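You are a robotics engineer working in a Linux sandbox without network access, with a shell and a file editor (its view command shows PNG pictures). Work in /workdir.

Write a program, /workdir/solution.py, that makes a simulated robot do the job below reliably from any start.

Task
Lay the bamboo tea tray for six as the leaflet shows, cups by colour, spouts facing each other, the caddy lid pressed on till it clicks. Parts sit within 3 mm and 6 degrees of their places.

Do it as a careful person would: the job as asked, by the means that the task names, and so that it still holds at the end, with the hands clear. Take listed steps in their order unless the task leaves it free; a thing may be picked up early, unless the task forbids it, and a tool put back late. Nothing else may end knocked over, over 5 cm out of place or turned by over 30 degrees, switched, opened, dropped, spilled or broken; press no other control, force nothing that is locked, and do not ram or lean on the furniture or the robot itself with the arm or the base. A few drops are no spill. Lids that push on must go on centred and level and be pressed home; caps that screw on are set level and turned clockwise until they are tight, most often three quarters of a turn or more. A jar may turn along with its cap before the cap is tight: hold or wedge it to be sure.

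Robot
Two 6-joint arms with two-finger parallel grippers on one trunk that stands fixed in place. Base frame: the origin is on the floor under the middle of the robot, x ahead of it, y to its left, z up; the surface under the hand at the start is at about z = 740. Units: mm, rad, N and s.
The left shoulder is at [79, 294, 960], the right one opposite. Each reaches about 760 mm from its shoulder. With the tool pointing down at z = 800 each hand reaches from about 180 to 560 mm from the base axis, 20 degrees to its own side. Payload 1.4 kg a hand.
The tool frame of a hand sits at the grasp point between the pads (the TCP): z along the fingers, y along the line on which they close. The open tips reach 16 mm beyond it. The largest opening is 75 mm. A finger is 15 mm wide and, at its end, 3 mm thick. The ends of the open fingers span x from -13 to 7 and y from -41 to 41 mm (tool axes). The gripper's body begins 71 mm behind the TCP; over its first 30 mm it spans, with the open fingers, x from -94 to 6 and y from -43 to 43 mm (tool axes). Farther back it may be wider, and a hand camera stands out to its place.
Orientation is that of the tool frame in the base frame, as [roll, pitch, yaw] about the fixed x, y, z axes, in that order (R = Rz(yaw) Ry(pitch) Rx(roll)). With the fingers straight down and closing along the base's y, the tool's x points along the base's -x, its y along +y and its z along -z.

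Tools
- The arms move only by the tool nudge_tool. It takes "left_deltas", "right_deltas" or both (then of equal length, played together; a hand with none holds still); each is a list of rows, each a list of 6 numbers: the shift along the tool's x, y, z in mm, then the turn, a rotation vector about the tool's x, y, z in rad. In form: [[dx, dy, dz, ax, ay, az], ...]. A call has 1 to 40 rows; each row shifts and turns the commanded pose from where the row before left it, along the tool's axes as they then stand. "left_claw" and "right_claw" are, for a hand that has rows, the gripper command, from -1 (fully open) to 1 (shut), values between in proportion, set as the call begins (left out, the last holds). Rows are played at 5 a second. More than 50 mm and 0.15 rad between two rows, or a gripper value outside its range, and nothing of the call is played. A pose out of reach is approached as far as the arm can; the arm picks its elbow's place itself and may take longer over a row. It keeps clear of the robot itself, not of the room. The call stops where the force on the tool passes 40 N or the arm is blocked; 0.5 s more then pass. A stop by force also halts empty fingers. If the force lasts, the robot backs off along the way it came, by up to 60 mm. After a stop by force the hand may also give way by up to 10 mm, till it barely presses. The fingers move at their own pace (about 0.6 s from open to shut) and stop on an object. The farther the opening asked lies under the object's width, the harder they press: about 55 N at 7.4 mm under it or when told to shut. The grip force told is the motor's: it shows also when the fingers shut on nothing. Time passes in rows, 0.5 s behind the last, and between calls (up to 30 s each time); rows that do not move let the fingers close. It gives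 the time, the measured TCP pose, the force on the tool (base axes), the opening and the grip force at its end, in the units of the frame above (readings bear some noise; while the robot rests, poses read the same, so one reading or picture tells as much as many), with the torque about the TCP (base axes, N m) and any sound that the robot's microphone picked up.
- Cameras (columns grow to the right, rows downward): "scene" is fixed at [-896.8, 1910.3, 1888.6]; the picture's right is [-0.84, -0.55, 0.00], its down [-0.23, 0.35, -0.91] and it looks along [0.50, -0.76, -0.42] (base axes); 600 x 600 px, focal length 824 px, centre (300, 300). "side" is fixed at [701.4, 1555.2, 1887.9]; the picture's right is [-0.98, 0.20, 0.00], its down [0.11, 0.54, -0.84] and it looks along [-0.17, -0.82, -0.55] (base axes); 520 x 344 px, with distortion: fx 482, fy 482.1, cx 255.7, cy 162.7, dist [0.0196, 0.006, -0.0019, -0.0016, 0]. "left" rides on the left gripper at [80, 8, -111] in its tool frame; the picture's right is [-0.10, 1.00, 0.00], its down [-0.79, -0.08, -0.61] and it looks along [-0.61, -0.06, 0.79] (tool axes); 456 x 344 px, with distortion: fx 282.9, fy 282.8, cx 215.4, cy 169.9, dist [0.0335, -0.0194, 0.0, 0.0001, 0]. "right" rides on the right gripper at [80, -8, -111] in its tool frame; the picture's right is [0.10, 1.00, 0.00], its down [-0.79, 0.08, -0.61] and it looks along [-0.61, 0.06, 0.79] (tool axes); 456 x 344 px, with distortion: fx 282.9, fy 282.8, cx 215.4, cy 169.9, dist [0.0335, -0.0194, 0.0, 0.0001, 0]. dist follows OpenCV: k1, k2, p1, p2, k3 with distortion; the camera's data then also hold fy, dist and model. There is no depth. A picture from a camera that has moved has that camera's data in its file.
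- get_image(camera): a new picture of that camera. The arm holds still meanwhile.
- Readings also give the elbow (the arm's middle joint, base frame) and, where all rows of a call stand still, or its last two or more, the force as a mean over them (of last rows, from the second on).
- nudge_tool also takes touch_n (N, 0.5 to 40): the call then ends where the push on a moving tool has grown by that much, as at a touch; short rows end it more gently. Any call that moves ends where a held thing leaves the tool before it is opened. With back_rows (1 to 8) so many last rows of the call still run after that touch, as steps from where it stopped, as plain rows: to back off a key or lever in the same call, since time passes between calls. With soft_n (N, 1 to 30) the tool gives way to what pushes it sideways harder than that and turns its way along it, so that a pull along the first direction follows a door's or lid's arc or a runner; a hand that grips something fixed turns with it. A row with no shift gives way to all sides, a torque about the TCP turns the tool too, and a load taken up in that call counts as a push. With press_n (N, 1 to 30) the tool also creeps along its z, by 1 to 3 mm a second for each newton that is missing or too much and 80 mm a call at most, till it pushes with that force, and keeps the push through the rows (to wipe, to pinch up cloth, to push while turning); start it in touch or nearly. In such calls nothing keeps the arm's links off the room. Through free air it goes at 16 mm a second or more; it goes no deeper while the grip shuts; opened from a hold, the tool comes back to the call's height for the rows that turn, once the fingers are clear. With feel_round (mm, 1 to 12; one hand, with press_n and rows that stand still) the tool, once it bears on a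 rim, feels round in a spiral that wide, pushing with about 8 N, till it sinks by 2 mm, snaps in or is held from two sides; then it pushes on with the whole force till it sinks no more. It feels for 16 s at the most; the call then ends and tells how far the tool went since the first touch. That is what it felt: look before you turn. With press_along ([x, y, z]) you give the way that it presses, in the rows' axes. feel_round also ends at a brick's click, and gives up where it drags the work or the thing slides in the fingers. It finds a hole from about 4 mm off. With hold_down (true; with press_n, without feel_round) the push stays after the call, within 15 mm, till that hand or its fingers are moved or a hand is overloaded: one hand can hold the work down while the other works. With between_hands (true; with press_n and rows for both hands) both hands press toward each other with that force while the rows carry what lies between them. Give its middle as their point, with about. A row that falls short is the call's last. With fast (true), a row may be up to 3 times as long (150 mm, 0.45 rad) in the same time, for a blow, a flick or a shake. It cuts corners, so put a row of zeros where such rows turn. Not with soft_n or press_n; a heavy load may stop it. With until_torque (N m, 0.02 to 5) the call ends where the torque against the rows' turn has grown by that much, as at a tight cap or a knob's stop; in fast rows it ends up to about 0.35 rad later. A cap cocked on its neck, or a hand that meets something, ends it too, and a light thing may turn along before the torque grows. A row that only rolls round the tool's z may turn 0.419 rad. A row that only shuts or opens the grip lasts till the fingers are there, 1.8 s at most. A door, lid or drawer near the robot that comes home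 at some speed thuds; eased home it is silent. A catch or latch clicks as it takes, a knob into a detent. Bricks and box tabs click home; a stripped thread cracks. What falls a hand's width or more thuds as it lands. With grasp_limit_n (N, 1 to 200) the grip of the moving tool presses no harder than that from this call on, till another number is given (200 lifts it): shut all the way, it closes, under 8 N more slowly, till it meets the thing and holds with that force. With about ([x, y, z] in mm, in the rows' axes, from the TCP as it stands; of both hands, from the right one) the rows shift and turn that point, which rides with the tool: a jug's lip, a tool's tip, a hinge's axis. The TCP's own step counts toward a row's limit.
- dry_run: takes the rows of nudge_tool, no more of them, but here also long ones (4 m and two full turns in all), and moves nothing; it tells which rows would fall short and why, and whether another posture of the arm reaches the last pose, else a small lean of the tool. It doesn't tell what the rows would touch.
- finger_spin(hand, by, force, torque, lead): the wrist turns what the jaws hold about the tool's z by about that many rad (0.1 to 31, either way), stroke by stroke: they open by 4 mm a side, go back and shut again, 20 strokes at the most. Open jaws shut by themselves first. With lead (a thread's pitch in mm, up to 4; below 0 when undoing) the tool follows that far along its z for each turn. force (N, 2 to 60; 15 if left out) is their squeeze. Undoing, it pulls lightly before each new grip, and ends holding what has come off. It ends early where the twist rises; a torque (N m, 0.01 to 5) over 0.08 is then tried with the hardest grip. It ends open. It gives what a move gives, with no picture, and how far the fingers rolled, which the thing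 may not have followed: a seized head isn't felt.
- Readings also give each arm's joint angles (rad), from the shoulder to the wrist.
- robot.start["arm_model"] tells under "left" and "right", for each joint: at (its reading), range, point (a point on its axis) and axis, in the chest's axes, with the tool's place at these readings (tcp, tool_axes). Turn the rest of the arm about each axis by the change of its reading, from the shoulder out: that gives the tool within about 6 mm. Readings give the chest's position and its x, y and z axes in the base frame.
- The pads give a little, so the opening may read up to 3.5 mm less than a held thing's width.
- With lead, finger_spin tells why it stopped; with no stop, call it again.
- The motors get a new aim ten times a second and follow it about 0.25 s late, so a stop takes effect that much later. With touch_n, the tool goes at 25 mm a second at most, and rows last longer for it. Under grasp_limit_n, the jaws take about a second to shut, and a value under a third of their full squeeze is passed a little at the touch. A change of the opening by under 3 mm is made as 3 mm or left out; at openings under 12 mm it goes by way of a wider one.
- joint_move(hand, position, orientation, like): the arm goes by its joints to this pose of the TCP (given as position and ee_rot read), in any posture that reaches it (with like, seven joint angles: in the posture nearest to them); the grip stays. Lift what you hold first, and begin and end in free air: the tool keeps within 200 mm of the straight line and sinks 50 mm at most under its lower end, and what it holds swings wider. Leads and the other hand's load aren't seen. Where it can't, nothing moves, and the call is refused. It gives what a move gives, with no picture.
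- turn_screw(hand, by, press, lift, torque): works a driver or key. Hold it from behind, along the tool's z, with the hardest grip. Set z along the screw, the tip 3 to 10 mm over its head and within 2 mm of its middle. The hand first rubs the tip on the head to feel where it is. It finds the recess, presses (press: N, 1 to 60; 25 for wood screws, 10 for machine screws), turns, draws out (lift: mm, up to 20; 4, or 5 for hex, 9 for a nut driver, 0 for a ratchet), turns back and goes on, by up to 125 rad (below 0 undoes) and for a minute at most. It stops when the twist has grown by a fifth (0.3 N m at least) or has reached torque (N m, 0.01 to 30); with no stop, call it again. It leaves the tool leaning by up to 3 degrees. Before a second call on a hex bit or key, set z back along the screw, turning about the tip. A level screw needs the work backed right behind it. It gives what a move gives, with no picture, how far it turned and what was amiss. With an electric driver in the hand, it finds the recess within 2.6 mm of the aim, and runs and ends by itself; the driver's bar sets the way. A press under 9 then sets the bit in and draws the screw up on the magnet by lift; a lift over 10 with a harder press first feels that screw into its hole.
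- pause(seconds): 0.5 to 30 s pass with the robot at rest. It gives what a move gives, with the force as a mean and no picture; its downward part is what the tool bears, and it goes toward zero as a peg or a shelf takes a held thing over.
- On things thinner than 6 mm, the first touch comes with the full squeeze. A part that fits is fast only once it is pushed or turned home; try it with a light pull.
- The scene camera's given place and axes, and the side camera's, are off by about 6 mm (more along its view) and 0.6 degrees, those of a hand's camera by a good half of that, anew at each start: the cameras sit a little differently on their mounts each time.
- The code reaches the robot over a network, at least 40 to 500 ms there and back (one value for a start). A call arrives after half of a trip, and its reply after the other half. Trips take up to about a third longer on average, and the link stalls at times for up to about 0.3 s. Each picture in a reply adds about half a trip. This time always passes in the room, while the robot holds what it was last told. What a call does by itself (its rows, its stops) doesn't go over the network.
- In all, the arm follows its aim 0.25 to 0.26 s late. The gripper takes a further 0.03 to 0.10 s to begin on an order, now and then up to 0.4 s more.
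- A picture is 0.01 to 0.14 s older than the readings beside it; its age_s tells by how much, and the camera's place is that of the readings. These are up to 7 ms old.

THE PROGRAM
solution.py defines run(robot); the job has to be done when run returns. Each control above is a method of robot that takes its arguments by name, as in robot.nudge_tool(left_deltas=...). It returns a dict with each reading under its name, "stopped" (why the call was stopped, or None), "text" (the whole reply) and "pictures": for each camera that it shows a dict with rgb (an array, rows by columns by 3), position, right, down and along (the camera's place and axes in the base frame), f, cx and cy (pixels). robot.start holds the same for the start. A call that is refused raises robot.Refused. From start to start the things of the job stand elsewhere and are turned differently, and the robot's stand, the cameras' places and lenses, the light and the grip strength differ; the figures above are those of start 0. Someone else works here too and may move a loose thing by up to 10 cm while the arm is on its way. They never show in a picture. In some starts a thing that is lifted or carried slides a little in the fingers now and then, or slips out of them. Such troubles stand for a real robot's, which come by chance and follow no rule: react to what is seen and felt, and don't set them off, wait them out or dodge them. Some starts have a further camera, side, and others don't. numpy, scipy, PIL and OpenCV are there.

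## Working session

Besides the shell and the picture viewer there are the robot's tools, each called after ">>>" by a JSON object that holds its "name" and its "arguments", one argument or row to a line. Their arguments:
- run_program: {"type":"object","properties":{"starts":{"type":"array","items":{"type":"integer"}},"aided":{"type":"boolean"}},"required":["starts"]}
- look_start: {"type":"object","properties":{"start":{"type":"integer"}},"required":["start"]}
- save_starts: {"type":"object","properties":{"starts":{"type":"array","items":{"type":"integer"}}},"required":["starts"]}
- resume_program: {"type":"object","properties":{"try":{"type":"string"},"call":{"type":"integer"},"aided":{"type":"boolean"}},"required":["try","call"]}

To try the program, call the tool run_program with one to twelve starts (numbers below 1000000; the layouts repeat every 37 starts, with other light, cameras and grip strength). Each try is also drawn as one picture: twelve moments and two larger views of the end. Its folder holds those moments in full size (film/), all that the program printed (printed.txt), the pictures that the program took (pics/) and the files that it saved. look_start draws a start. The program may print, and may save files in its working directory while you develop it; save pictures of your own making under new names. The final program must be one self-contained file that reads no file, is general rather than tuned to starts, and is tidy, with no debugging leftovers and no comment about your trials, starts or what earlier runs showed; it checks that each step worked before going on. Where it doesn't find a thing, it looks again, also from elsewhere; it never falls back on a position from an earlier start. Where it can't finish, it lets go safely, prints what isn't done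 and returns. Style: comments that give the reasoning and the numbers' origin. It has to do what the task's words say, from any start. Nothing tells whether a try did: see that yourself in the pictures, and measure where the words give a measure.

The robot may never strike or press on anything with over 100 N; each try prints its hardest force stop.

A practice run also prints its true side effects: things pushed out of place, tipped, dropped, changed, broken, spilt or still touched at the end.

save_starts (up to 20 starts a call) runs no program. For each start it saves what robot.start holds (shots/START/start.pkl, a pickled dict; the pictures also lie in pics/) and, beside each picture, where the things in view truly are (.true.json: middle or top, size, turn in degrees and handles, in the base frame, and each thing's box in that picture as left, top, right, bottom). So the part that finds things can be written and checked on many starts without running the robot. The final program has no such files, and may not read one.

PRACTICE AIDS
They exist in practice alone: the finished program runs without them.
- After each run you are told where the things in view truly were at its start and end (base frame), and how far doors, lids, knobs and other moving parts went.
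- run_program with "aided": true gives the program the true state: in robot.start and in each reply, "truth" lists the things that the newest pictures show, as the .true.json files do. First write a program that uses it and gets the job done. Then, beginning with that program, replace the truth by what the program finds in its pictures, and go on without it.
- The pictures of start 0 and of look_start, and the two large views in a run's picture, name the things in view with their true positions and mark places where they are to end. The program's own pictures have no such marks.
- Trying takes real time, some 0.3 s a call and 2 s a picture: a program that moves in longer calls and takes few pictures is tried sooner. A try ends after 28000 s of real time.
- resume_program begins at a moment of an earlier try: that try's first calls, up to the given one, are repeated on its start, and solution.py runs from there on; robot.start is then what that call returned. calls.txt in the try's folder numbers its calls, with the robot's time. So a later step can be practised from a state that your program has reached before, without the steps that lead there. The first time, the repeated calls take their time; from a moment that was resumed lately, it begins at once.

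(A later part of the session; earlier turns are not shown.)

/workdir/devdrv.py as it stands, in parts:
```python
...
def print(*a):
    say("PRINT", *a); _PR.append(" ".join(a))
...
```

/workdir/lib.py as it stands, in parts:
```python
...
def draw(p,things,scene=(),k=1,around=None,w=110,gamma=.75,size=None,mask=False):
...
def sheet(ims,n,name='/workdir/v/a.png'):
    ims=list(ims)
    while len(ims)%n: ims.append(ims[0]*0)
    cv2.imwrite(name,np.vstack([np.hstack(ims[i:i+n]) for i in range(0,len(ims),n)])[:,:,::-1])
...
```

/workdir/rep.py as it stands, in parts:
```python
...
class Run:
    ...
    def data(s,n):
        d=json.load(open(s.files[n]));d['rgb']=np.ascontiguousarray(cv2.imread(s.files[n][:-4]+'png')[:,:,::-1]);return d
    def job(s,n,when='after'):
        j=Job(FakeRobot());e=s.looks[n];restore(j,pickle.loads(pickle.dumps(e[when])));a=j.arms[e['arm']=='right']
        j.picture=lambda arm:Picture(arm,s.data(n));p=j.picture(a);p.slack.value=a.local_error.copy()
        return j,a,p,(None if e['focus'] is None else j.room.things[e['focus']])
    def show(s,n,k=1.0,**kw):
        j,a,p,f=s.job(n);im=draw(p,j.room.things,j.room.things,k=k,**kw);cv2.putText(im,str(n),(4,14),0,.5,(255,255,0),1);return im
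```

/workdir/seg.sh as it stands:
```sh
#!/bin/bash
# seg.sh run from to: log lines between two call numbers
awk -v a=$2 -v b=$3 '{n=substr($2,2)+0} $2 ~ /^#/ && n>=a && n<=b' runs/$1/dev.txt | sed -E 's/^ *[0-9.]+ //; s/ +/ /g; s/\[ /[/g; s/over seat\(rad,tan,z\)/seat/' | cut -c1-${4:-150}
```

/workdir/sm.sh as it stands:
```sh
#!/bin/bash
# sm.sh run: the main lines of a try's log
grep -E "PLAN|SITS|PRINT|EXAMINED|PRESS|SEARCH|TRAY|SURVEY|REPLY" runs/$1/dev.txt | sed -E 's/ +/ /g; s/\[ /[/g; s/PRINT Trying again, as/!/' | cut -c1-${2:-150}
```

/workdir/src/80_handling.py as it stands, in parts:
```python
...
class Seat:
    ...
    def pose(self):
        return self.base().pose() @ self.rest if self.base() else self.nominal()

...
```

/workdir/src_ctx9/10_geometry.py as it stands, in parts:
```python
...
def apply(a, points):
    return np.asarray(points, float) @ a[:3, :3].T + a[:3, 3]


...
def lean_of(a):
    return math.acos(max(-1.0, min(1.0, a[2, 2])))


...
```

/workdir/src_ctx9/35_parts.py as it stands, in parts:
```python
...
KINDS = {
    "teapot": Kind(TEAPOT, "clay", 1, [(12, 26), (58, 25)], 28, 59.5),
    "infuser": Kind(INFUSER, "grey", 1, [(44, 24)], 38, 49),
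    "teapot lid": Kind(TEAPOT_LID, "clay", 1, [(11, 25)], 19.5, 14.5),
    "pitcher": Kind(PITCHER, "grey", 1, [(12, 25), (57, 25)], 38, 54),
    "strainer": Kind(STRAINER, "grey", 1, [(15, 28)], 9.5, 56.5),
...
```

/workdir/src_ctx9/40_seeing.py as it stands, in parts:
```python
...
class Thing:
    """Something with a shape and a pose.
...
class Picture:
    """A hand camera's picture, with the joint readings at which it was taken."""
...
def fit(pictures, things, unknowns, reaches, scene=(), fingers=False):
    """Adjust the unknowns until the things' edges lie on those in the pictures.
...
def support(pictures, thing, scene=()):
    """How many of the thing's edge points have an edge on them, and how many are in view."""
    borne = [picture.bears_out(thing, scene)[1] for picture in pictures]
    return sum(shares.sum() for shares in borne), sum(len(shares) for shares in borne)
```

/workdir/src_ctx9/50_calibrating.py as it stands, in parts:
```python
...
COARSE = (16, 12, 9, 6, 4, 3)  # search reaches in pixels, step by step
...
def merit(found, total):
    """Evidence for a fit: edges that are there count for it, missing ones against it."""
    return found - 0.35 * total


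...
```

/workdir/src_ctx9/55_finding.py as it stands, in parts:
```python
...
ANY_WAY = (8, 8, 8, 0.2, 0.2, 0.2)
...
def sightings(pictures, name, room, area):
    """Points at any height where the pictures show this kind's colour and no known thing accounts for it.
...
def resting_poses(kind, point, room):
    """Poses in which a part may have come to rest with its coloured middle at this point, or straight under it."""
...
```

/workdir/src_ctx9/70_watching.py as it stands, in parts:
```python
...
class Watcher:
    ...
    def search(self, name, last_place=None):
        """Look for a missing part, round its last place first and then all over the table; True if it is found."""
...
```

View /workdir/v/a.png

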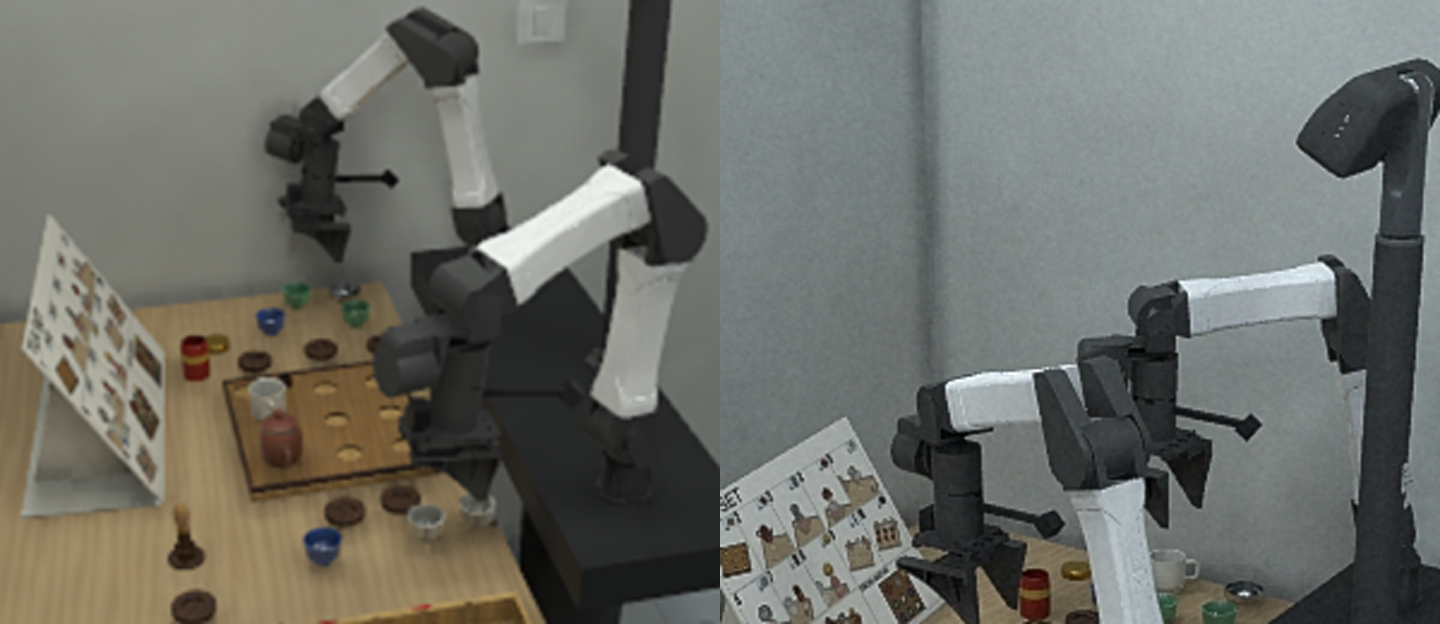

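```bash
cd /workdir; rm -f v/a.png; python3 - <<'E'
from rep import *
r=Run('026_start4')
ns=[n for n in sorted(r.looks) if 86<n<=100 or 118<=n<=132];print(ns)
sheet([r.show(n,.9) for n in ns[:12]],4)
E
./seg.sh 026_start4 76 87 200
```

```text
[88, 90, 92, 94, 96, 98, 100, 120, 122, 124, 126, 128, 130, 132]
#76 look tool[0.3 -0.2 -0.4] focus[0.6 -0.3 -0.4] sup 142/205 tray 153/198 
#76 SITS teapot True [-0.1 0.1 0.1] nominal 0.2 lean 0.4 yaw 0.0 hops 5 dips 2
#76 PLAN infuser [455. 303.6 740.1] left cost 1.0 tilt 0.40 
#77 move 20 sh 0.42 steer err [1.6 -0.8 2.3] turn 13
#78 look tool[-1.2 -0.1 -0.3] focus[-0. -0.5 0.1] sup 110/154 tray 35/43 
#79 move 12 sh 0.50 hop err [1.2 -0.8 1.3] turn 10
#80 move 11 sh 0.50 hop err [1.2 -0.1 0.3] turn 12
#81 move 3 sh 0.51 step err [0.9 -0.4 0.7] turn 12
#82 move 2 sh 0.52 step err [0.8 -0.8 0.5] turn 12
#82 lower -0.2
#83 grip 0 -> 47.3 force [-1.1 0.8 2.3]
#84 move 7 sh 0.42 steer err [-0.2 -1.2 -0.9] turn 10
#85 REPLY stopped in row 13 (left hand): the held thing left the tool; the commanded pose is now the measured one ['heard: thud']
#85 move 17 sh 0.74 steer err [0. 0. 0.] turn 0
#86 grip 0 -> 0.0 force [2.4 -0.7 0.1]
#86 PRINT Trying again, as the infuser slipped out of the fingers.
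#87 move 11 sh 0.74 steer err [-0.4 0.5 -1.8] turn 4
```

View /workdir/v/a.png

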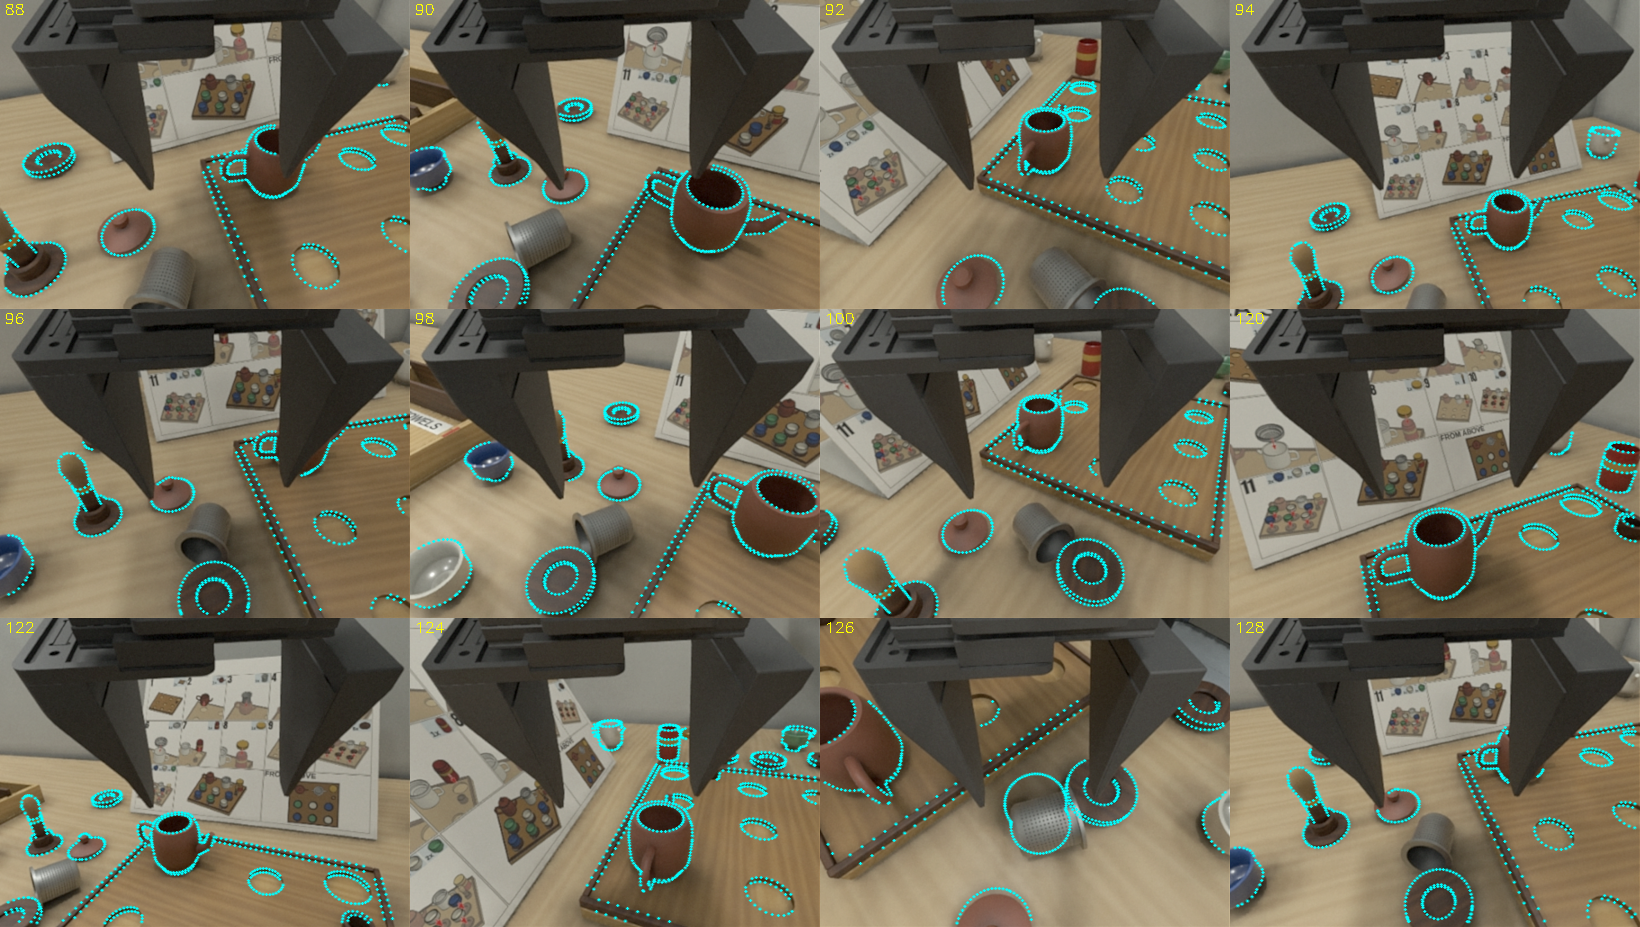

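```bash
cd /workdir; cat c6.py; rm -f v/a.png; cat > g2.py <<'E'
from rep import *
r=Run('026_start4')
j,a,p,f=r.job(100);room=j.room
def pics(ns):
    P=[]
    for n in ns:
        d=r.looks[n]['after']['arms'][a.name=='right'];a.q=d['q'];a.width=d['width'];p=Picture(a,r.data(n));p.slack.value=d['local'].copy();P.append(p)
    return P
P=pics([96,98,100]);kind=KINDS['infuser']
print(sightings(P,'infuser',room,(370,630,80,340)))
ims=[]
for _,pt in sightings(P,'infuser',room,(370,630,80,340))[:1]+[(0,np.array([483,220,762.]))]:
    res=[]
    for g in resting_poses(kind,pt,room):
        t=Thing('infuser',kind.shape,g,ANY_WAY);fit(P,[t],[t.error],COARSE,room.things)
        f,tot=support(P,t,room.things);res.append((merit(f,tot),f/max(tot,1),np.degrees(lean_of(g)),np.degrees(lean_of(t.pose())),apply(t.pose(),t.shape.middle),t))
    res.sort(key=lambda x:-x[0])
    for x in res[:4]:print(np.round(x[:4],2),x[4])
    t=res[0][5]
    ims+=[draw(p,[t],room.things,around=t,size=300) for p in P]
sheet(ims,3)
E
python3 g2.py
```

```text
from rep import *
def replay(run,k,show=False):
    r=Run(run);E=[i for i,e in enumerate(r.L) if e['kind']=='examine'];i=E[k];e=r.L[i]
    ns=[]
    for x in r.L[i+1:i+4]:
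        if x['kind']=='look' and 'after' in x: ns.append(x['after']['n'])
        else: break
    j,a,p,f=r.job(ns[-1]);P=[]
    for n in ns:
        d=r.looks[n]['after']['arms'][r.looks[n]['arm']=='right'];a.q,a.width=d['q'],d['width'];p=Picture(a,r.data(n));p.slack.value=d['local'].copy();P.append(p)
    j.room.things=[t for t in j.room.things if not(t.name==e['name'] and np.allclose(t.pose(),e['pose'],atol=2.5))]
    return j,P,Thing(e['name'],KINDS[e['name']].shape,e['pose'],LET_GO),ns
if __name__=='__main__':
    ims=[]
    for k in (0,2,3):
        j,P,t,ns=replay('019_start2',k);x,y=t.pose()[:2,3]
        print(t.name,ns,[(round(float(s),2),p) for s,p in sightings(P,t.name,j.room,(x-130,x+130,y-130,y+130))[:3]])
        t0=time.time();ok=locate(P,t,j.room);print(ok,t.pose()[:3,3],lean_of(t.pose()),'sup',borne_out(P,t,j.room.things),'col',colour_share(P,t,j.room.things),time.time()-t0)
        ims+=[draw(p,[t],j.room.things+[t],around=t,w=150 if k else 90,size=300) for p in P]
    sheet(ims,3)
[(np.float32(0.602032), array([475., 218., 772.])), (np.float32(0.5848058), array([628., 170., 785.])), (np.float32(0.47805026), array([592., 191., 815.])), (np.float32(0.39721596), array([592., 113., 815.])), (np.float32(0.39538231), array([628., 110., 785.])), (np.float32(0.37477845), array([505., 209., 748.])), (np.float32(0.33933902), array([607., 257., 815.])), (np.float32(0.16339415), array([475., 338., 800.]))]
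[ -6.61   0.32 180.   172.66] [474.72 216.88 769.59]
[ -8.13   0.32 131.78 135.54] [476.37 202.04 787.85]
[-11.1    0.3  131.78 130.46] [460.14 217.06 772.74]
[-13.09   0.29 131.78 133.4 ] [464.15 207.95 772.97]
[  1.3    0.36 180.   176.31] [484.27 219.52 760.28]
[-10.42   0.3   85.94  89.73] [460.25 220.16 760.48]
[-18.84   0.27 131.78 135.97] [482.64 203.9  778.46]
[-20.31   0.29  17.19  13.82] [480.2  223.95 763.95]
```

View /workdir/v/a.png

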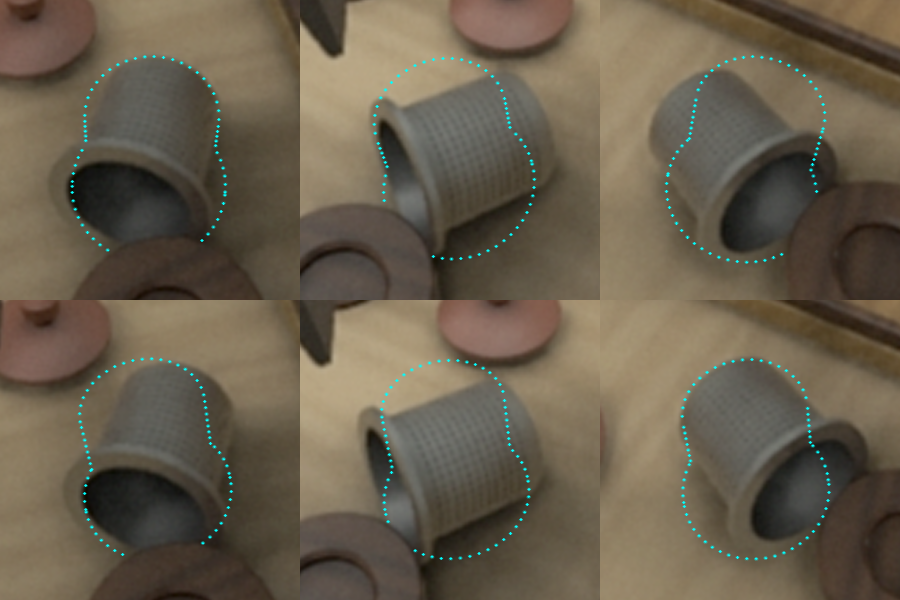

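```bash
cd /workdir; for s in 5 6 7 9 11; do echo "== $s"; ./sm.sh 026_start$s 130 | grep -B1 -A1 -E "^ *[0-9.]+ #[0-9]+ (!|EXAM)|False" | grep -v "^--" | grep -v "The tray is laid"; done; cat runs/026*/dev.txt | grep SITS | sed -E 's/.*SITS (.*) (True|False).*nominal ([0-9.]+).*hops ([0-9]+) dips ([0-9]+)/\1;\3;\4;\5/' | awk -F';' '{n[$1]++; s[$1]+=$2; if($2>m[$1])m[$1]=$2; h[$1]+=$3; d[$1]+=$4; if($4>D[$1])D[$1]=$4} END{for(k in n) printf "%s n=%d nominal %.1f max %.1f hops %.1f dips %.1f max %d\n",k,n[k],s[k]/n[k],m[k],h[k]/n[k],d[k]/n[k],D[k]}'
```

```text
== 5
 573.1 #316 PLAN stand [580.3 259.9 740.4] left cost 0.5 tilt 0.30 
 613.9 #329 ! the stand has shifted in the fingers.
 613.9 #329 PLAN stand [359.7 -12.8 894.3] held left cost 1.5 tilt -0.30 via [319.6 -58.9 761.9] lean 0.00 
== 6
 723.9 #386 PLAN stand [557.2 -478.7 740.2] right cost 0.6 tilt 0.30 
 757.2 #397 ! the stand has shifted in the fingers.
 757.2 #397 PLAN stand [441.2 -206.7 914.3] held right cost 1.6 tilt -0.30 via [340. 100. 740.] lean 0.00 
 780.4 #408 PLAN stand [336.8 98.9 740. ] right cost 0.4 tilt 0.20 
 912.1 #486 ! the stand does not go into its seat.
 912.1 #486 PLAN stand [444.6 -205.6 813.5] held right cost 1.5 tilt -0.30 via [340. 100. 740.] lean 0.00 
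== 7
 224.9 #117 PLAN teapot lid [527.8 207.7 740.1] left cost 0.4 tilt 0.30 
 287.8 #155 SITS teapot lid False [-0.6 -1.1 1.5] nominal 1.7 lean 3.4 hops 8 dips 2
 299.9 #161 EXAMINED teapot lid True [505.1 79. 815.2] -> [505.6 78.8 814.2] lean 3
 299.9 #161 PLAN pitcher [399.3 -401.5 740.3] right cost 2.0 tilt -0.15 
 445.8 #244 PLAN caddy lid [647.2 -366.4 740.1] right cost 1.3 tilt 0.50 
 571.0 #328 ! the caddy lid does not go into its seat.
 571.0 #328 PLAN caddy lid [525.5 -119.7 871.2] held right cost 2.1 tilt -0.30 via [368.8 41.7 762. ] lean 0.00 
 614.1 #345 EXAMINED caddy lid True [367. 40.1 762. ] -> [367.5 40.3 762. ] lean 0
 614.1 #345 PLAN caddy lid [367.5 40.3 762. ] right cost 0.4 tilt 0.20 
1062.5 #583 PLAN stand [471.6 -200.9 740.5] right cost 0.6 tilt 0.10 
1070.4 #585 ! the brush is not where it was.
1085.3 #591 EXAMINED brush True [467.1 -121.6 756. ] -> [467.5 -122.3 756.2] lean 0
1085.3 #591 PLAN stand [470.6 -201.5 740.4] right cost 0.7 tilt 0.10 
== 9
 269.8 #163 PLAN strainer [267.2 -404.7 739.9] right cost 1.5 tilt 0.40 
 276.8 #165 ! the green cup is not where it was.
 291.1 #171 EXAMINED green cup True [375.1 -389.2 739.9] -> [375.5 -389.9 740. ] lean 0
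 291.1 #171 PLAN strainer [269.1 -405. 739.9] right cost 1.5 tilt 0.40 
 488.1 #302 PLAN brush [604.3 318.6 745. ] left cost 2.3 tilt 0.50 
 531.2 #324 ! the brush has shifted in the fingers.
 531.2 #324 PLAN brush [477.5 -127.6 829.6] held left cost 1.7 tilt -0.30 via [372. -57.5 762. ] lean 0.00 
== 11
 322.8 #188 PLAN pitcher [388.7 -388. 739.8] right cost 2.7 tilt 0.10 via [411.2 -56.7 761.9] lean 0.00 
 362.4 #204 ! something is in the way of the pitcher.
 362.4 #204 PLAN pitcher [412.2 -56.7 814.6] held right cost 2.7 tilt -0.30 via [411.8 35.6 761.9] lean 0.00 
 625.2 #368 PLAN brush [553.2 329.2 744.8] left cost 3.6 tilt 0.60 
 653.8 #382 ! the brush has shifted in the fingers.
 653.8 #382 PLAN brush [512.8 -129.7 824. ] held left cost 1.9 tilt -0.30 via [411.6 35.2 761.9] lean 0.00 
 692.1 #399 EXAMINED brush True [409.8 36.2 761.9] -> [410. 35.8 762. ] lean 0
 692.1 #399 PLAN brush [410. 35.8 762. ] right cost 0.4 tilt 0.20 
 980.3 #585 PLAN stand [310.4 -214.4 740.4] right cost 0.4 tilt 0.10 
 993.9 #588 ! the tray is not where it was.
 998.4 #590 TRAY [-0.7 -0.4 -0.1] -0.0
1011.0 #596 EXAMINED stand True [496.6 -213.1 740.4] -> [496.4 -213.2 740. ] lean 0
1011.0 #596 PLAN stand [314.3 -212.2 740.5] right cost 0.3 tilt 0.10 
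1018.8 #598 ! the tray is not where it was.
1023.0 #600 TRAY [0.1 -0.4 -0. ] -0.0
1023.0 #600 PLAN stand [314.4 -212.2 740.6] right cost 0.4 tilt 0.10 
1029.9 #602 ! the stand is not where it was.
1042.5 #608 EXAMINED stand True [496.4 -213.4 740. ] -> [496.8 -213.3 740. ] lean 0
1042.5 #608 PLAN stand [314.3 -212.2 740.7] right cost 0.3 tilt 0.10 
1051.9 #610 ! the stand is not where it was.
1064.2 #616 EXAMINED stand True [496.8 -213.3 740. ] -> [496.7 -213.3 740. ] lean 0
1064.2 #616 PLAN stand [314.4 -212.1 740.8] right cost 0.3 tilt 0.10 
stand n=48 nominal 0.7 max 1.2 hops 2.9 dips 1.1 max 2
white cup n=16 nominal 1.2 max 1.7 hops 3.0 dips 1.2 max 3
strainer n=7 nominal 0.9 max 1.6 hops 2.4 dips 1.0 max 1
green cup n=16 nominal 1.2 max 1.9 hops 2.4 dips 1.1 max 2
caddy lid n=8 nominal 0.9 max 1.3 hops 7.4 dips 2.6 max 5
pitcher n=8 nominal 0.6 max 0.9 hops 2.5 dips 1.0 max 1
infuser n=7 nominal 1.2 max 1.7 hops 2.9 dips 1.6 max 3
blue cup n=16 nominal 1.1 max 1.8 hops 2.4 dips 1.0 max 1
teapot lid n=7 nominal 1.8 max 2.7 hops 5.3 dips 1.6 max 3
caddy n=8 nominal 0.6 max 1.1 hops 4.5 dips 1.6 max 4
brush n=8 nominal 0.6 max 3.0 hops 5.4 dips 2.0 max 5
teapot n=8 nominal 0.2 max 0.6 hops 3.1 dips 1.4 max 2
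```

```bash
cd /workdir; cat > g3.py <<'E'
import glob,re,sys,numpy as np
R=[]
for f in glob.glob(f'/workdir/runs/{sys.argv[1]}*/dev.txt'):
    for l in open(f):
        m=re.search(r'move (\d+) sh ([-\d.]+) (\w+) err \[([^\]]*)\]',l)
        if m: R.append((m.group(3),float(m.group(2)),*map(float,m.group(4).split())))
np.set_printoptions(precision=1,suppress=True)
for k in('steer','hop','step'):
    for lo,hi in((-1,.4),(.4,.7),(.7,.95),(.95,2)):
        a=np.array([r[2:] for r in R if r[0]==k and lo<=r[1]<hi])
        if len(a): print(k,lo,hi,len(a),'mean',a.mean(0),'sd',a.std(0),'p99',np.percentile(abs(a),99,axis=0))
E
python3 g3.py 026; ./seg.sh 026_start4 237 262 140
```

```text
steer -1 0.4 480 mean [-0.2 -0.2  0.2] sd [1.3 1.  1.4] p99 [4.  3.  4.2]
steer 0.4 0.7 389 mean [-0.1 -0.3 -0.1] sd [1.2 1.  1.4] p99 [3.4 2.9 4.1]
steer 0.7 0.95 360 mean [-0.1 -0.4 -0. ] sd [1.4 1.1 2.1] p99 [4.  2.8 6.2]
steer 0.95 2 207 mean [-0.1 -0.3 -0.5] sd [2.  1.2 4.1] p99 [ 5.1  3.7 14. ]
hop -1 0.4 98 mean [-0.4 -0.1 -0.2] sd [0.9 1.  1.1] p99 [2.5 2.2 2.6]
hop 0.4 0.7 259 mean [-0.3  0.1  0.1] sd [0.9 0.8 0.9] p99 [3.  2.  2.5]
hop 0.7 0.95 262 mean [-0.3  0.1 -0.3] sd [1.  0.9 1.5] p99 [3.2 2.2 4.7]
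hop 0.95 2 220 mean [-0.4  0.3 -0.2] sd [1.3 0.9 2.2] p99 [4.2 2.6 6.6]
step -1 0.4 145 mean [-0.3 -0.5  0.2] sd [0.6 0.5 1. ] p99 [1.5 1.3 3.8]
step 0.4 0.7 484 mean [-0.  -0.4  0.8] sd [0.8 0.5 1.6] p99 [2.3 1.7 5.1]
step 0.7 0.95 494 mean [ 0.2 -0.5  1. ] sd [0.8 0.5 1.8] p99 [2.3 2.1 5.5]
step 0.95 2 443 mean [ 0.2 -0.4  1.5] sd [0.8 0.5 2.2] p99 [2.3 1.6 8.2]
#237 look tool[1.8 -0. 1.2] tray 0/0 
#237 EXAMINED infuser True [827. -302. 740.] -> [707.5 -400.7 752.1] lean 56
#237 SEARCHED True {}
#237 PLAN infuser [707.5 -400.7 752.1] left cost inf tilt -0.80 RIGHTING
#237 PLAN pitcher [716.9 -261.2 740.1] right cost 5.9 tilt 0.78 via [407.2 55.3 761.9] lean 0.00 
#238 move 12 sh 1.13 steer err [-2.6 0.6 -14. ] turn 23
#239 look tool[0.4 0.1 1.4] focus[-0.4 -0.1 -0.3] sup 107/166 tray 0/0 
#240 move 12 sh 1.13 hop err [-0.6 -1. 0.8] turn 8
#241 move 4 sh 1.14 step err [2.7 -1. 11.1] turn 12
#241 lower 20.1
#242 move 7 sh 1.09 steer err [3.1 -1.2 12.8] turn 15
#242 PRINT Trying again, as a finger has met something.
#243 move 10 sh 0.91 steer err [1.3 -0. 0.5] turn 16
#244 look tool[-0.4 -0.3 0.6] tray 0/0 
#245 move 16 sh 0.87 steer err [0.1 0.4 0.1] turn 6
#246 look tool[-0.2 0.8 -0.5] tray 36/37 
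#246 EXAMINED pitcher True [716.6 -261.3 739.8] -> [716.3 -261.3 740. ] lean 0
#246 PLAN pitcher [716.3 -261.3 740. ] right cost 7.4 tilt 0.78 via [401.2 -36. 762. ] lean 0.00 
#247 move 18 sh 1.11 steer err [-1.3 2.6 -1.8] turn 3
#248 look tool[3.4 0.3 0.4] focus[-1.9 -0.2 0. ] sup 84/148 tray 0/0 
#249 move 12 sh 1.11 hop err [0.5 -0.7 2.7] turn 8
#250 move 4 sh 1.12 step err [0.1 -0.6 1.4] turn 8
#251 move 3 sh 1.13 step err [1.1 -1.1 3.1] turn 11
#252 move 2 sh 1.14 step err [0. -1. 0.7] turn 7
#252 lower -1.4
#253 grip 0 -> 53.4 force [0. -0.1 2. ]
#254 move 7 sh 1.09 steer err [-3.9 -1.1 -7.8] turn 16
#255 move 15 sh 0.38 steer err [-1. -1. -3.2] turn 13
#256 look tool[-2.2 -1.6 -1.5] held[-4.5 0.3 -3.8][-0.5 2. 0.5] sup 102/174 tray 288/361 
#257 move 4 sh 0.41 steer err [-1.1 -1.1 -1.2] turn 12
#258 move 2 sh 0.43 step err [-0.2 -0.7 -1.5] turn 13
#259 move 2 sh 0.43 step err [1.5 -0.9 0.8] turn 11
#260 move 2 sh 0.44 step err [2.6 -1.3 2.6] turn 14
#260 lower 9.0
#261 move 7 sh 0.33 steer err [-1.5 -1.3 -2.1] turn 17
#261 PRINT Trying again, as something is in the way of the pitcher.
#261 PLAN pitcher [401.2 -38. 809.4] held right cost 4.3 tilt -0.30 via [482.6 -41.3 762. ] lean 0.00 
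#262 move 6 sh 0.51 steer err [-1.9 0.7 -1.7] turn 5
```

```bash
cd /workdir; ./seg.sh 026_start11 199 214 150 | grep -v "^#20[0-1] move"; echo; ./seg.sh 026_start5 323 329 170; echo;  ./seg.sh 026_start9 318 324 170; rm -f v/a.png; python3 - <<'E'
from rep import *
ims=[]
for run,ns in (('026_start11',[199,588,598,602]),('026_start9',[165,324]),('026_start5',[327,329])):
    r=Run(run)
    for n in ns:
        n=max(k for k in r.looks if k<=n);ims.append(r.show(n,.9))
sheet(ims,4)
E
```

```text
#199 move 16 sh 0.68 steer err [-1.3 -2. -4.3] turn 8
#200 look tool[-0.5 -0. -0.5] held[-2.3 -0.2 0.3][0.4 -1. 1. ] sup 102/144 tray 189/250 
#202 move 2 sh 0.72 step err [-1.8 -1.3 -3.2] turn 9
#203 move 2 sh 0.72 step err [-0.6 -1.2 -0.3] turn 3
#203 lower 8.8
#204 move 7 sh 0.67 steer err [0.8 -0.5 0.5] turn 4
#204 PRINT Trying again, as something is in the way of the pitcher.
#204 PLAN pitcher [412.2 -56.7 814.6] held right cost 2.7 tilt -0.30 via [411.8 35.6 761.9] lean 0.00 
#205 move 6 sh 0.98 steer err [0.5 -0.5 1.3] turn 4
#206 look tool[0.4 -0.2 -0.6] held[-0.1 -0.1 0. ][0.1 -0. -0.4] sup 107/144 tray 241/315 
#207 move 5 sh 0.99 steer err [0.7 0.3 0.2] turn 4
#208 move 2 sh 0.99 step err [0. 0.6 -0.1] turn 6
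#209 move 2 sh 0.99 step err [-0.4 0.6 0.6] turn 6
#210 move 2 sh 0.99 step err [0.6 0.3 0.6] turn 7
#211 move 2 sh 1.00 step err [1. 0.7 0.9] turn 5
#212 move 2 sh 1.00 step err [1.1 0.7 3. ] turn 5
#213 move 1 sh 1.00 step err [1.1 0.9 4.4] turn 5
#213 lower 1.9
#214 grip 66 -> 65.5 force [0. 0.5 1.2]

#323 move 11 sh 1.03 hop err [0.5 0.8 4.3] turn 10
#324 move 3 sh 1.06 step err [-1.5 -0.9 -1.6] turn 11
#324 lower -2.4
#325 grip 0 -> 54.6 force [-1.9 0. 1.3]
#326 move 7 sh 0.99 steer err [-1.2 -3.7 -5. ] turn 6
#327 move 18 sh 0.56 steer err [1.2 0.2 0.1] turn 3
#328 look tool[-1.1 0.1 -0.7] held[-0.2 -0.1 -0.1][0.2 0. -0.1] sup 138/156 | seat[0.6 -0.5 87.7] lean 0.3 tray 151/225 
#328 line up [0. 0. 0.] q [-81.2 55.6 153.5 76.6 8.4 -38.2]
#329 move 7 sh 0.52 steer err [-0. 0.1 -0.2] turn 7
#329 PRINT Trying again, as the stand has shifted in the fingers.
#329 PLAN stand [359.7 -12.8 894.3] held left cost 1.5 tilt -0.30 via [319.6 -58.9 761.9] lean 0.00 

#318 move 11 sh 1.06 hop err [-4.3 0.1 -4.2] turn 20
#319 look tool[1.8 0.7 1.6] held[-0.4 -0.1 0.2][0.2 -0.5 -0.1] sup 49/64 | seat[-3.2 2. 2. ] lean 0.5 tray 95/131 
#320 move 11 sh 1.07 hop err [-0.5 -0.2 -2. ] turn 17
#321 look tool[0.1 0.2 -0.2] held[0.5 0.1 -0.2][-0.1 0.5 0. ] sup 44/64 | seat[-1.2 0.3 2.3] lean 0.9 tray 90/123 
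#322 move 12 sh 1.07 hop err [0.3 0.3 0.5] turn 15
#323 look tool[-0.2 -0.1 -0.1] held[-2.3 -0.2 -0.4][0.5 -5.4 -0.3] sup 50/62 | seat[2. -0.3 6.3] lean 4.6 tray 84/119 
#324 move 7 sh 1.08 steer err [2.2 -0.7 1.5] turn 9
#324 PRINT Trying again, as the brush has shifted in the fingers.
#324 PLAN brush [477.5 -127.6 829.6] held left cost 1.7 tilt -0.30 via [372. -57.5 762. ] lean 0.00 
```

View /workdir/v/a.png

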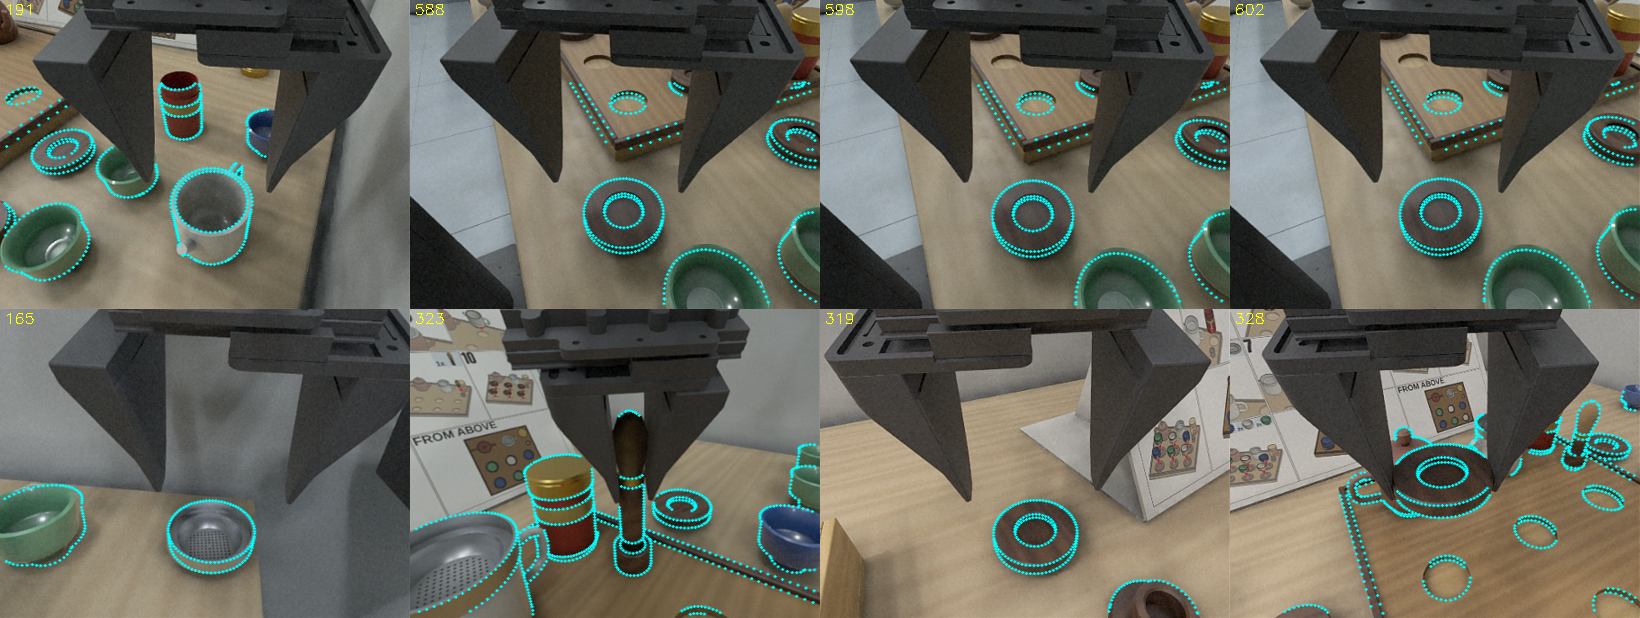

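```bash
cd /workdir; ./seg.sh 026_start6 416 486 140 | grep -E "look|lower|line up" | sed -E 's/look tool//; s/tray [0-9/]+//' | cut -c1-120 | head -50
```

```text
#419 [-2.4 0.1 -1.3] held[-2. 0.2 -0.6][-0.4 -0.4 0.1] sup 137/157 | seat[-0.4 1.1 37.4] lean 0.6  
#419 line up [0. 0. 0.] q [24.7 57.5 172.2 68.4 -12.1 54.2]
#421 [-0.7 -0.7 0.5] held[-0. 0. 0.1][0. -0. -0.] sup 134/158 | seat[-2.1 -0.5 15.1] lean 0.3  
#423 [-0.4 -0. -0.6] held[-0. -0. 0.][0. 0. -0.] sup 129/157 | seat[-3.4 0.6 1.8] lean 0.4  
#425 [-0. 0.1 0.1] held[0. 0. -0.1][-0. -0. 0.] sup 132/157 | seat[0.2 0.8 6.5] lean 0.2  
#428 lower 4.4
#429 [-0.1 -0. 0.3] held[0.2 -0. -0.2][0. 0.1 -0. ] sup 130/156 | seat[-0.3 0.2 -2.6] lean 0.1  
#430 line up [1.4 -0. 0. ] q [24.6 64.7 174.5 59.4 -12.1 54.5]
#432 [0.3 0.1 -0.2] held[-0.3 0.1 0.4][-0. -0.2 0. ] sup 135/158 | seat[1.9 -1.1 4.7] lean 0.4  
#434 [-0.2 0.1 -0. ] held[0.1 -0. -0.2][0. 0.1 -0. ] sup 134/157 | seat[0.8 0.4 5.2] lean 0.3  
#437 lower 4.5
#438 [0. -0.2 0.2] held[0.2 -0. -0.3][-0. 0.1 0. ] sup 129/156 | seat[0.6 -0.2 -2.6] lean 0.2  
#439 line up [-1.6 0.9 0. ] q [24.4 65.2 173.5 60.6 -12.2 54.5]
#441 [0.1 -0.2 -0.1] held[-0.2 -0. 0.2][0.1 -0.2 -0. ] sup 133/157 | seat[-1.1 1.3 4.3] lean 0.4  
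#444 lower 4.7
#445 [-0.1 0.2 0. ] held[-0. 0. 0.1][-0.1 0. 0. ] sup 132/157 | seat[-0.4 0.7 -2.8] lean 0.3  
#446 line up [1.8 -0.5 0. ] q [24.7 64.8 174.3 59.8 -12.1 54.3]
#448 [0.1 0.2 0.2] held[-0.2 0. 0.2][0. -0.1 -0. ] sup 135/158 | seat[2.8 0.2 5.6] lean 0.5  
#450 [-0.2 -0. 0.1] held[0. -0. -0.1][0. 0. -0.] sup 136/158 | seat[2.2 -1.1 3.8] lean 0.4  
#452 lower 7.0
#453 [-0.1 -0. 0.1] held[0.1 -0. -0.1][0. 0. -0.] sup 125/157 | seat[1.4 -1.2 -0.4] lean 0.4  
#454 line up [-2.1 0.4 0. ] q [24. 64.9 173.3 60.9 -12. 54.2]
#456 [0.3 -0.3 -0.3] held[0. -0. -0.][-0. -0. -0.] sup 134/158 | seat[-1.6 0.8 4.2] lean 0.5  
#459 lower 4.6
#460 [-0.3 0.3 0.1] held[0. 0. -0.][-0. 0. 0.] sup 132/158 | seat[-0.7 -0.2 -2.8] lean 0.6  
#461 line up [-2.4 1.1 0. ] q [24.3 64.6 175.2 58.8 -11.8 54.1]
#463 [0.4 -0. -0. ] held[-0.1 0. 0. ][0. -0.1 -0. ] sup 134/157 | seat[-0.9 1.2 4.6] lean 0.5  
#465 [-0.2 -0.1 -0.3] held[-0. -0. 0.][0. -0. -0.] sup 132/158 | seat[-2.8 2. 3.7] lean 0.4  
#467 lower 6.6
#468 [0.2 -0.1 0.2] held[0. -0. -0.][-0. 0.1 0. ] sup 130/158 | seat[-0.8 1.6 -0.7] lean 0.5  
#469 line up [-3. -0.1 0. ] q [24.6 63.9 175.3 60.2 -12. 54.2]
#471 [-0.1 0.2 0. ] held[-0.1 0. 0.1][-0.1 -0.1 0. ] sup 134/159 | seat[-3.4 -0.5 4.1] lean 0.5  
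#473 [0.4 -0. -0.1] held[0.1 -0. -0.1][0.1 0. -0. ] sup 135/158 | seat[-1.6 1.5 5.5] lean 0.6  
#475 [-0.3 -0.1 0.1] held[0. -0. -0.1][-0. 0. 0.] sup 135/158 | seat[-3.3 0.8 4.8] lean 0.5  
#477 lower 7.7
#478 [-0. 0.1 0.1] held[-0. -0. 0.][0. 0.1 -0. ] sup 129/158 | seat[-2.6 0.6 0.3] lean 0.5  
#479 line up [1.8 1.6 0. ] q [24.6 64.1 176. 59.3 -12.1 54.3]
#481 [0. -0.3 0. ] held[-0. 0. 0.1][-0.1 -0. 0. ] sup 134/159 | seat[2.1 0.5 4.7] lean 0.5  
#483 lower 7.5
#484 [0.1 -0. -0. ] held[-0. -0. -0.1][0.1 -0.2 -0. ] sup 129/159 | seat[3.1 0.3 0.1] lean 0.8  
```

```bash
cd /workdir; ./seg.sh 026_start7 250 328 140 | grep -E "look|lower|line up" | sed -E 's/look tool//; s/tray [0-9/]+//; s/held.*sup/sup/' | cut -c1-120 | head -60
```

```text
#250 lower -0.2
#254 [0.2 -1.6 -0.6] sup 61/66 | seat[-0.7 -2.7 25.1] lean 3.1  
#254 line up [-0. 0. -0.] q [43.4 63.6 143.4 58.8 -26.2 44.1]
#256 [1.5 -0.4 0.8] sup 62/66 | seat[1. -1.2 17.8] lean 0.5  
#258 [-1. 1.8 -0. ] sup 61/66 | seat[-1.2 1.3 5.7] lean 0.4  
#260 [-0.2 0. 0.2] sup 60/66 | seat[-0.9 0.5 6.1] lean 0.3  
#262 [-0. -0.1 0.1] sup 61/67 | seat[-0.6 -0.7 6. ] lean 0.2  
#264 [0.2 -0. -0.5] sup 62/67 | seat[-0. 1. 3.5] lean 0.1  
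#266 [-0.1 0.1 0.1] sup 60/66 | seat[-0.3 -0. 5.5] lean 0.4  
#269 lower 5.4
#270 [-0.5 0.1 0.4] sup 60/67 | seat[-0.7 0.2 -1.6] lean 0.8  
#271 line up [0.8 -0.1 0. ] q [45.3 68. 145.3 55.1 -31. 44.5]
#273 [0.4 -0. -0.2] sup 63/69 | seat[0.8 0. 4.9] lean 0.8  
#276 lower 5.1
#277 [-0.3 -0.3 0.5] sup 62/68 | seat[-0.1 -0.2 -1.8] lean 2.5  
#278 line up [1.6 0. 0. ] q [45.1 68.5 143.7 55.6 -30.8 44.3]
#280 [0.4 -0.7 -1.5] sup 63/68 | seat[1.6 -2.6 11.4] lean 0.6  
#282 [-0.4 0.9 1.1] sup 63/68 | seat[1.8 -0.3 4.9] lean 0.5  
#285 lower 6.2
#286 [-0.1 0.2 -0.2] sup 59/67 | seat[0. -0.3 -1.5] lean 1.0  
#287 line up [1.9 0.5 0. ] q [46. 65.6 150.3 48.7 -32.7 43.5]
#289 [0.2 -0.1 0.2] sup 61/67 | seat[1.9 -0.8 2.9] lean 1.0  
#291 lower 7.0
#292 [-0.4 -0.2 0.1] sup 62/68 | seat[1.4 -0.9 -0.3] lean 1.1  
#293 line up [-0.8 0.8 0. ] q [45.9 65.7 149.2 49.6 -32.7 43.6]
#295 [0.5 0.1 -0.4] sup 61/68 | seat[0.2 1.2 3.9] lean 1.2  
#298 lower 5.0
#299 [0.1 -0.3 0.6] sup 61/68 | seat[-0. -0.2 -1.7] lean 1.1  
#300 line up [-1. 1. 0.] q [46.1 65.2 150.8 48.3 -33. 43.7]
#302 [0.1 0.3 -0.7] sup 63/68 | seat[-0.6 0.3 2.9] lean 1.2  
#304 [-0.2 0.1 0.4] sup 61/67 | seat[0.1 1.5 5.1] lean 1.0  
#307 lower 6.0
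#308 [-0.2 -0.4 0. ] sup 62/68 | seat[0.1 0.2 -1.5] lean 0.9  
#309 line up [-1.4 1.1 0. ] q [46.3 65. 151.3 48.2 -33. 43.9]
#311 [0.3 0.1 -0. ] sup 61/67 | seat[0. 2.6 6.2] lean 1.0  
#313 [0. 0.2 -0. ] sup 61/68 | seat[-0.9 2.8 4.3] lean 1.1  
#315 [-0.2 -0. -0.1] sup 61/68 | seat[-0.9 1.1 3.9] lean 1.0  
#318 lower 5.9
#319 [-0. -0.2 0.2] sup 62/68 | seat[-0.1 0.4 -1.4] lean 0.8  
#320 line up [-1.7 0.8 0. ] q [46.4 64.3 151.6 48. -33.1 43.9]
#322 [0. 0.2 0. ] sup 62/68 | seat[-0.9 1.1 3.3] lean 1.2  
#325 lower 6.1
#326 [-0.1 -0. 0.1] sup 62/68 | seat[0.2 0.2 -1.4] lean 1.0  
```

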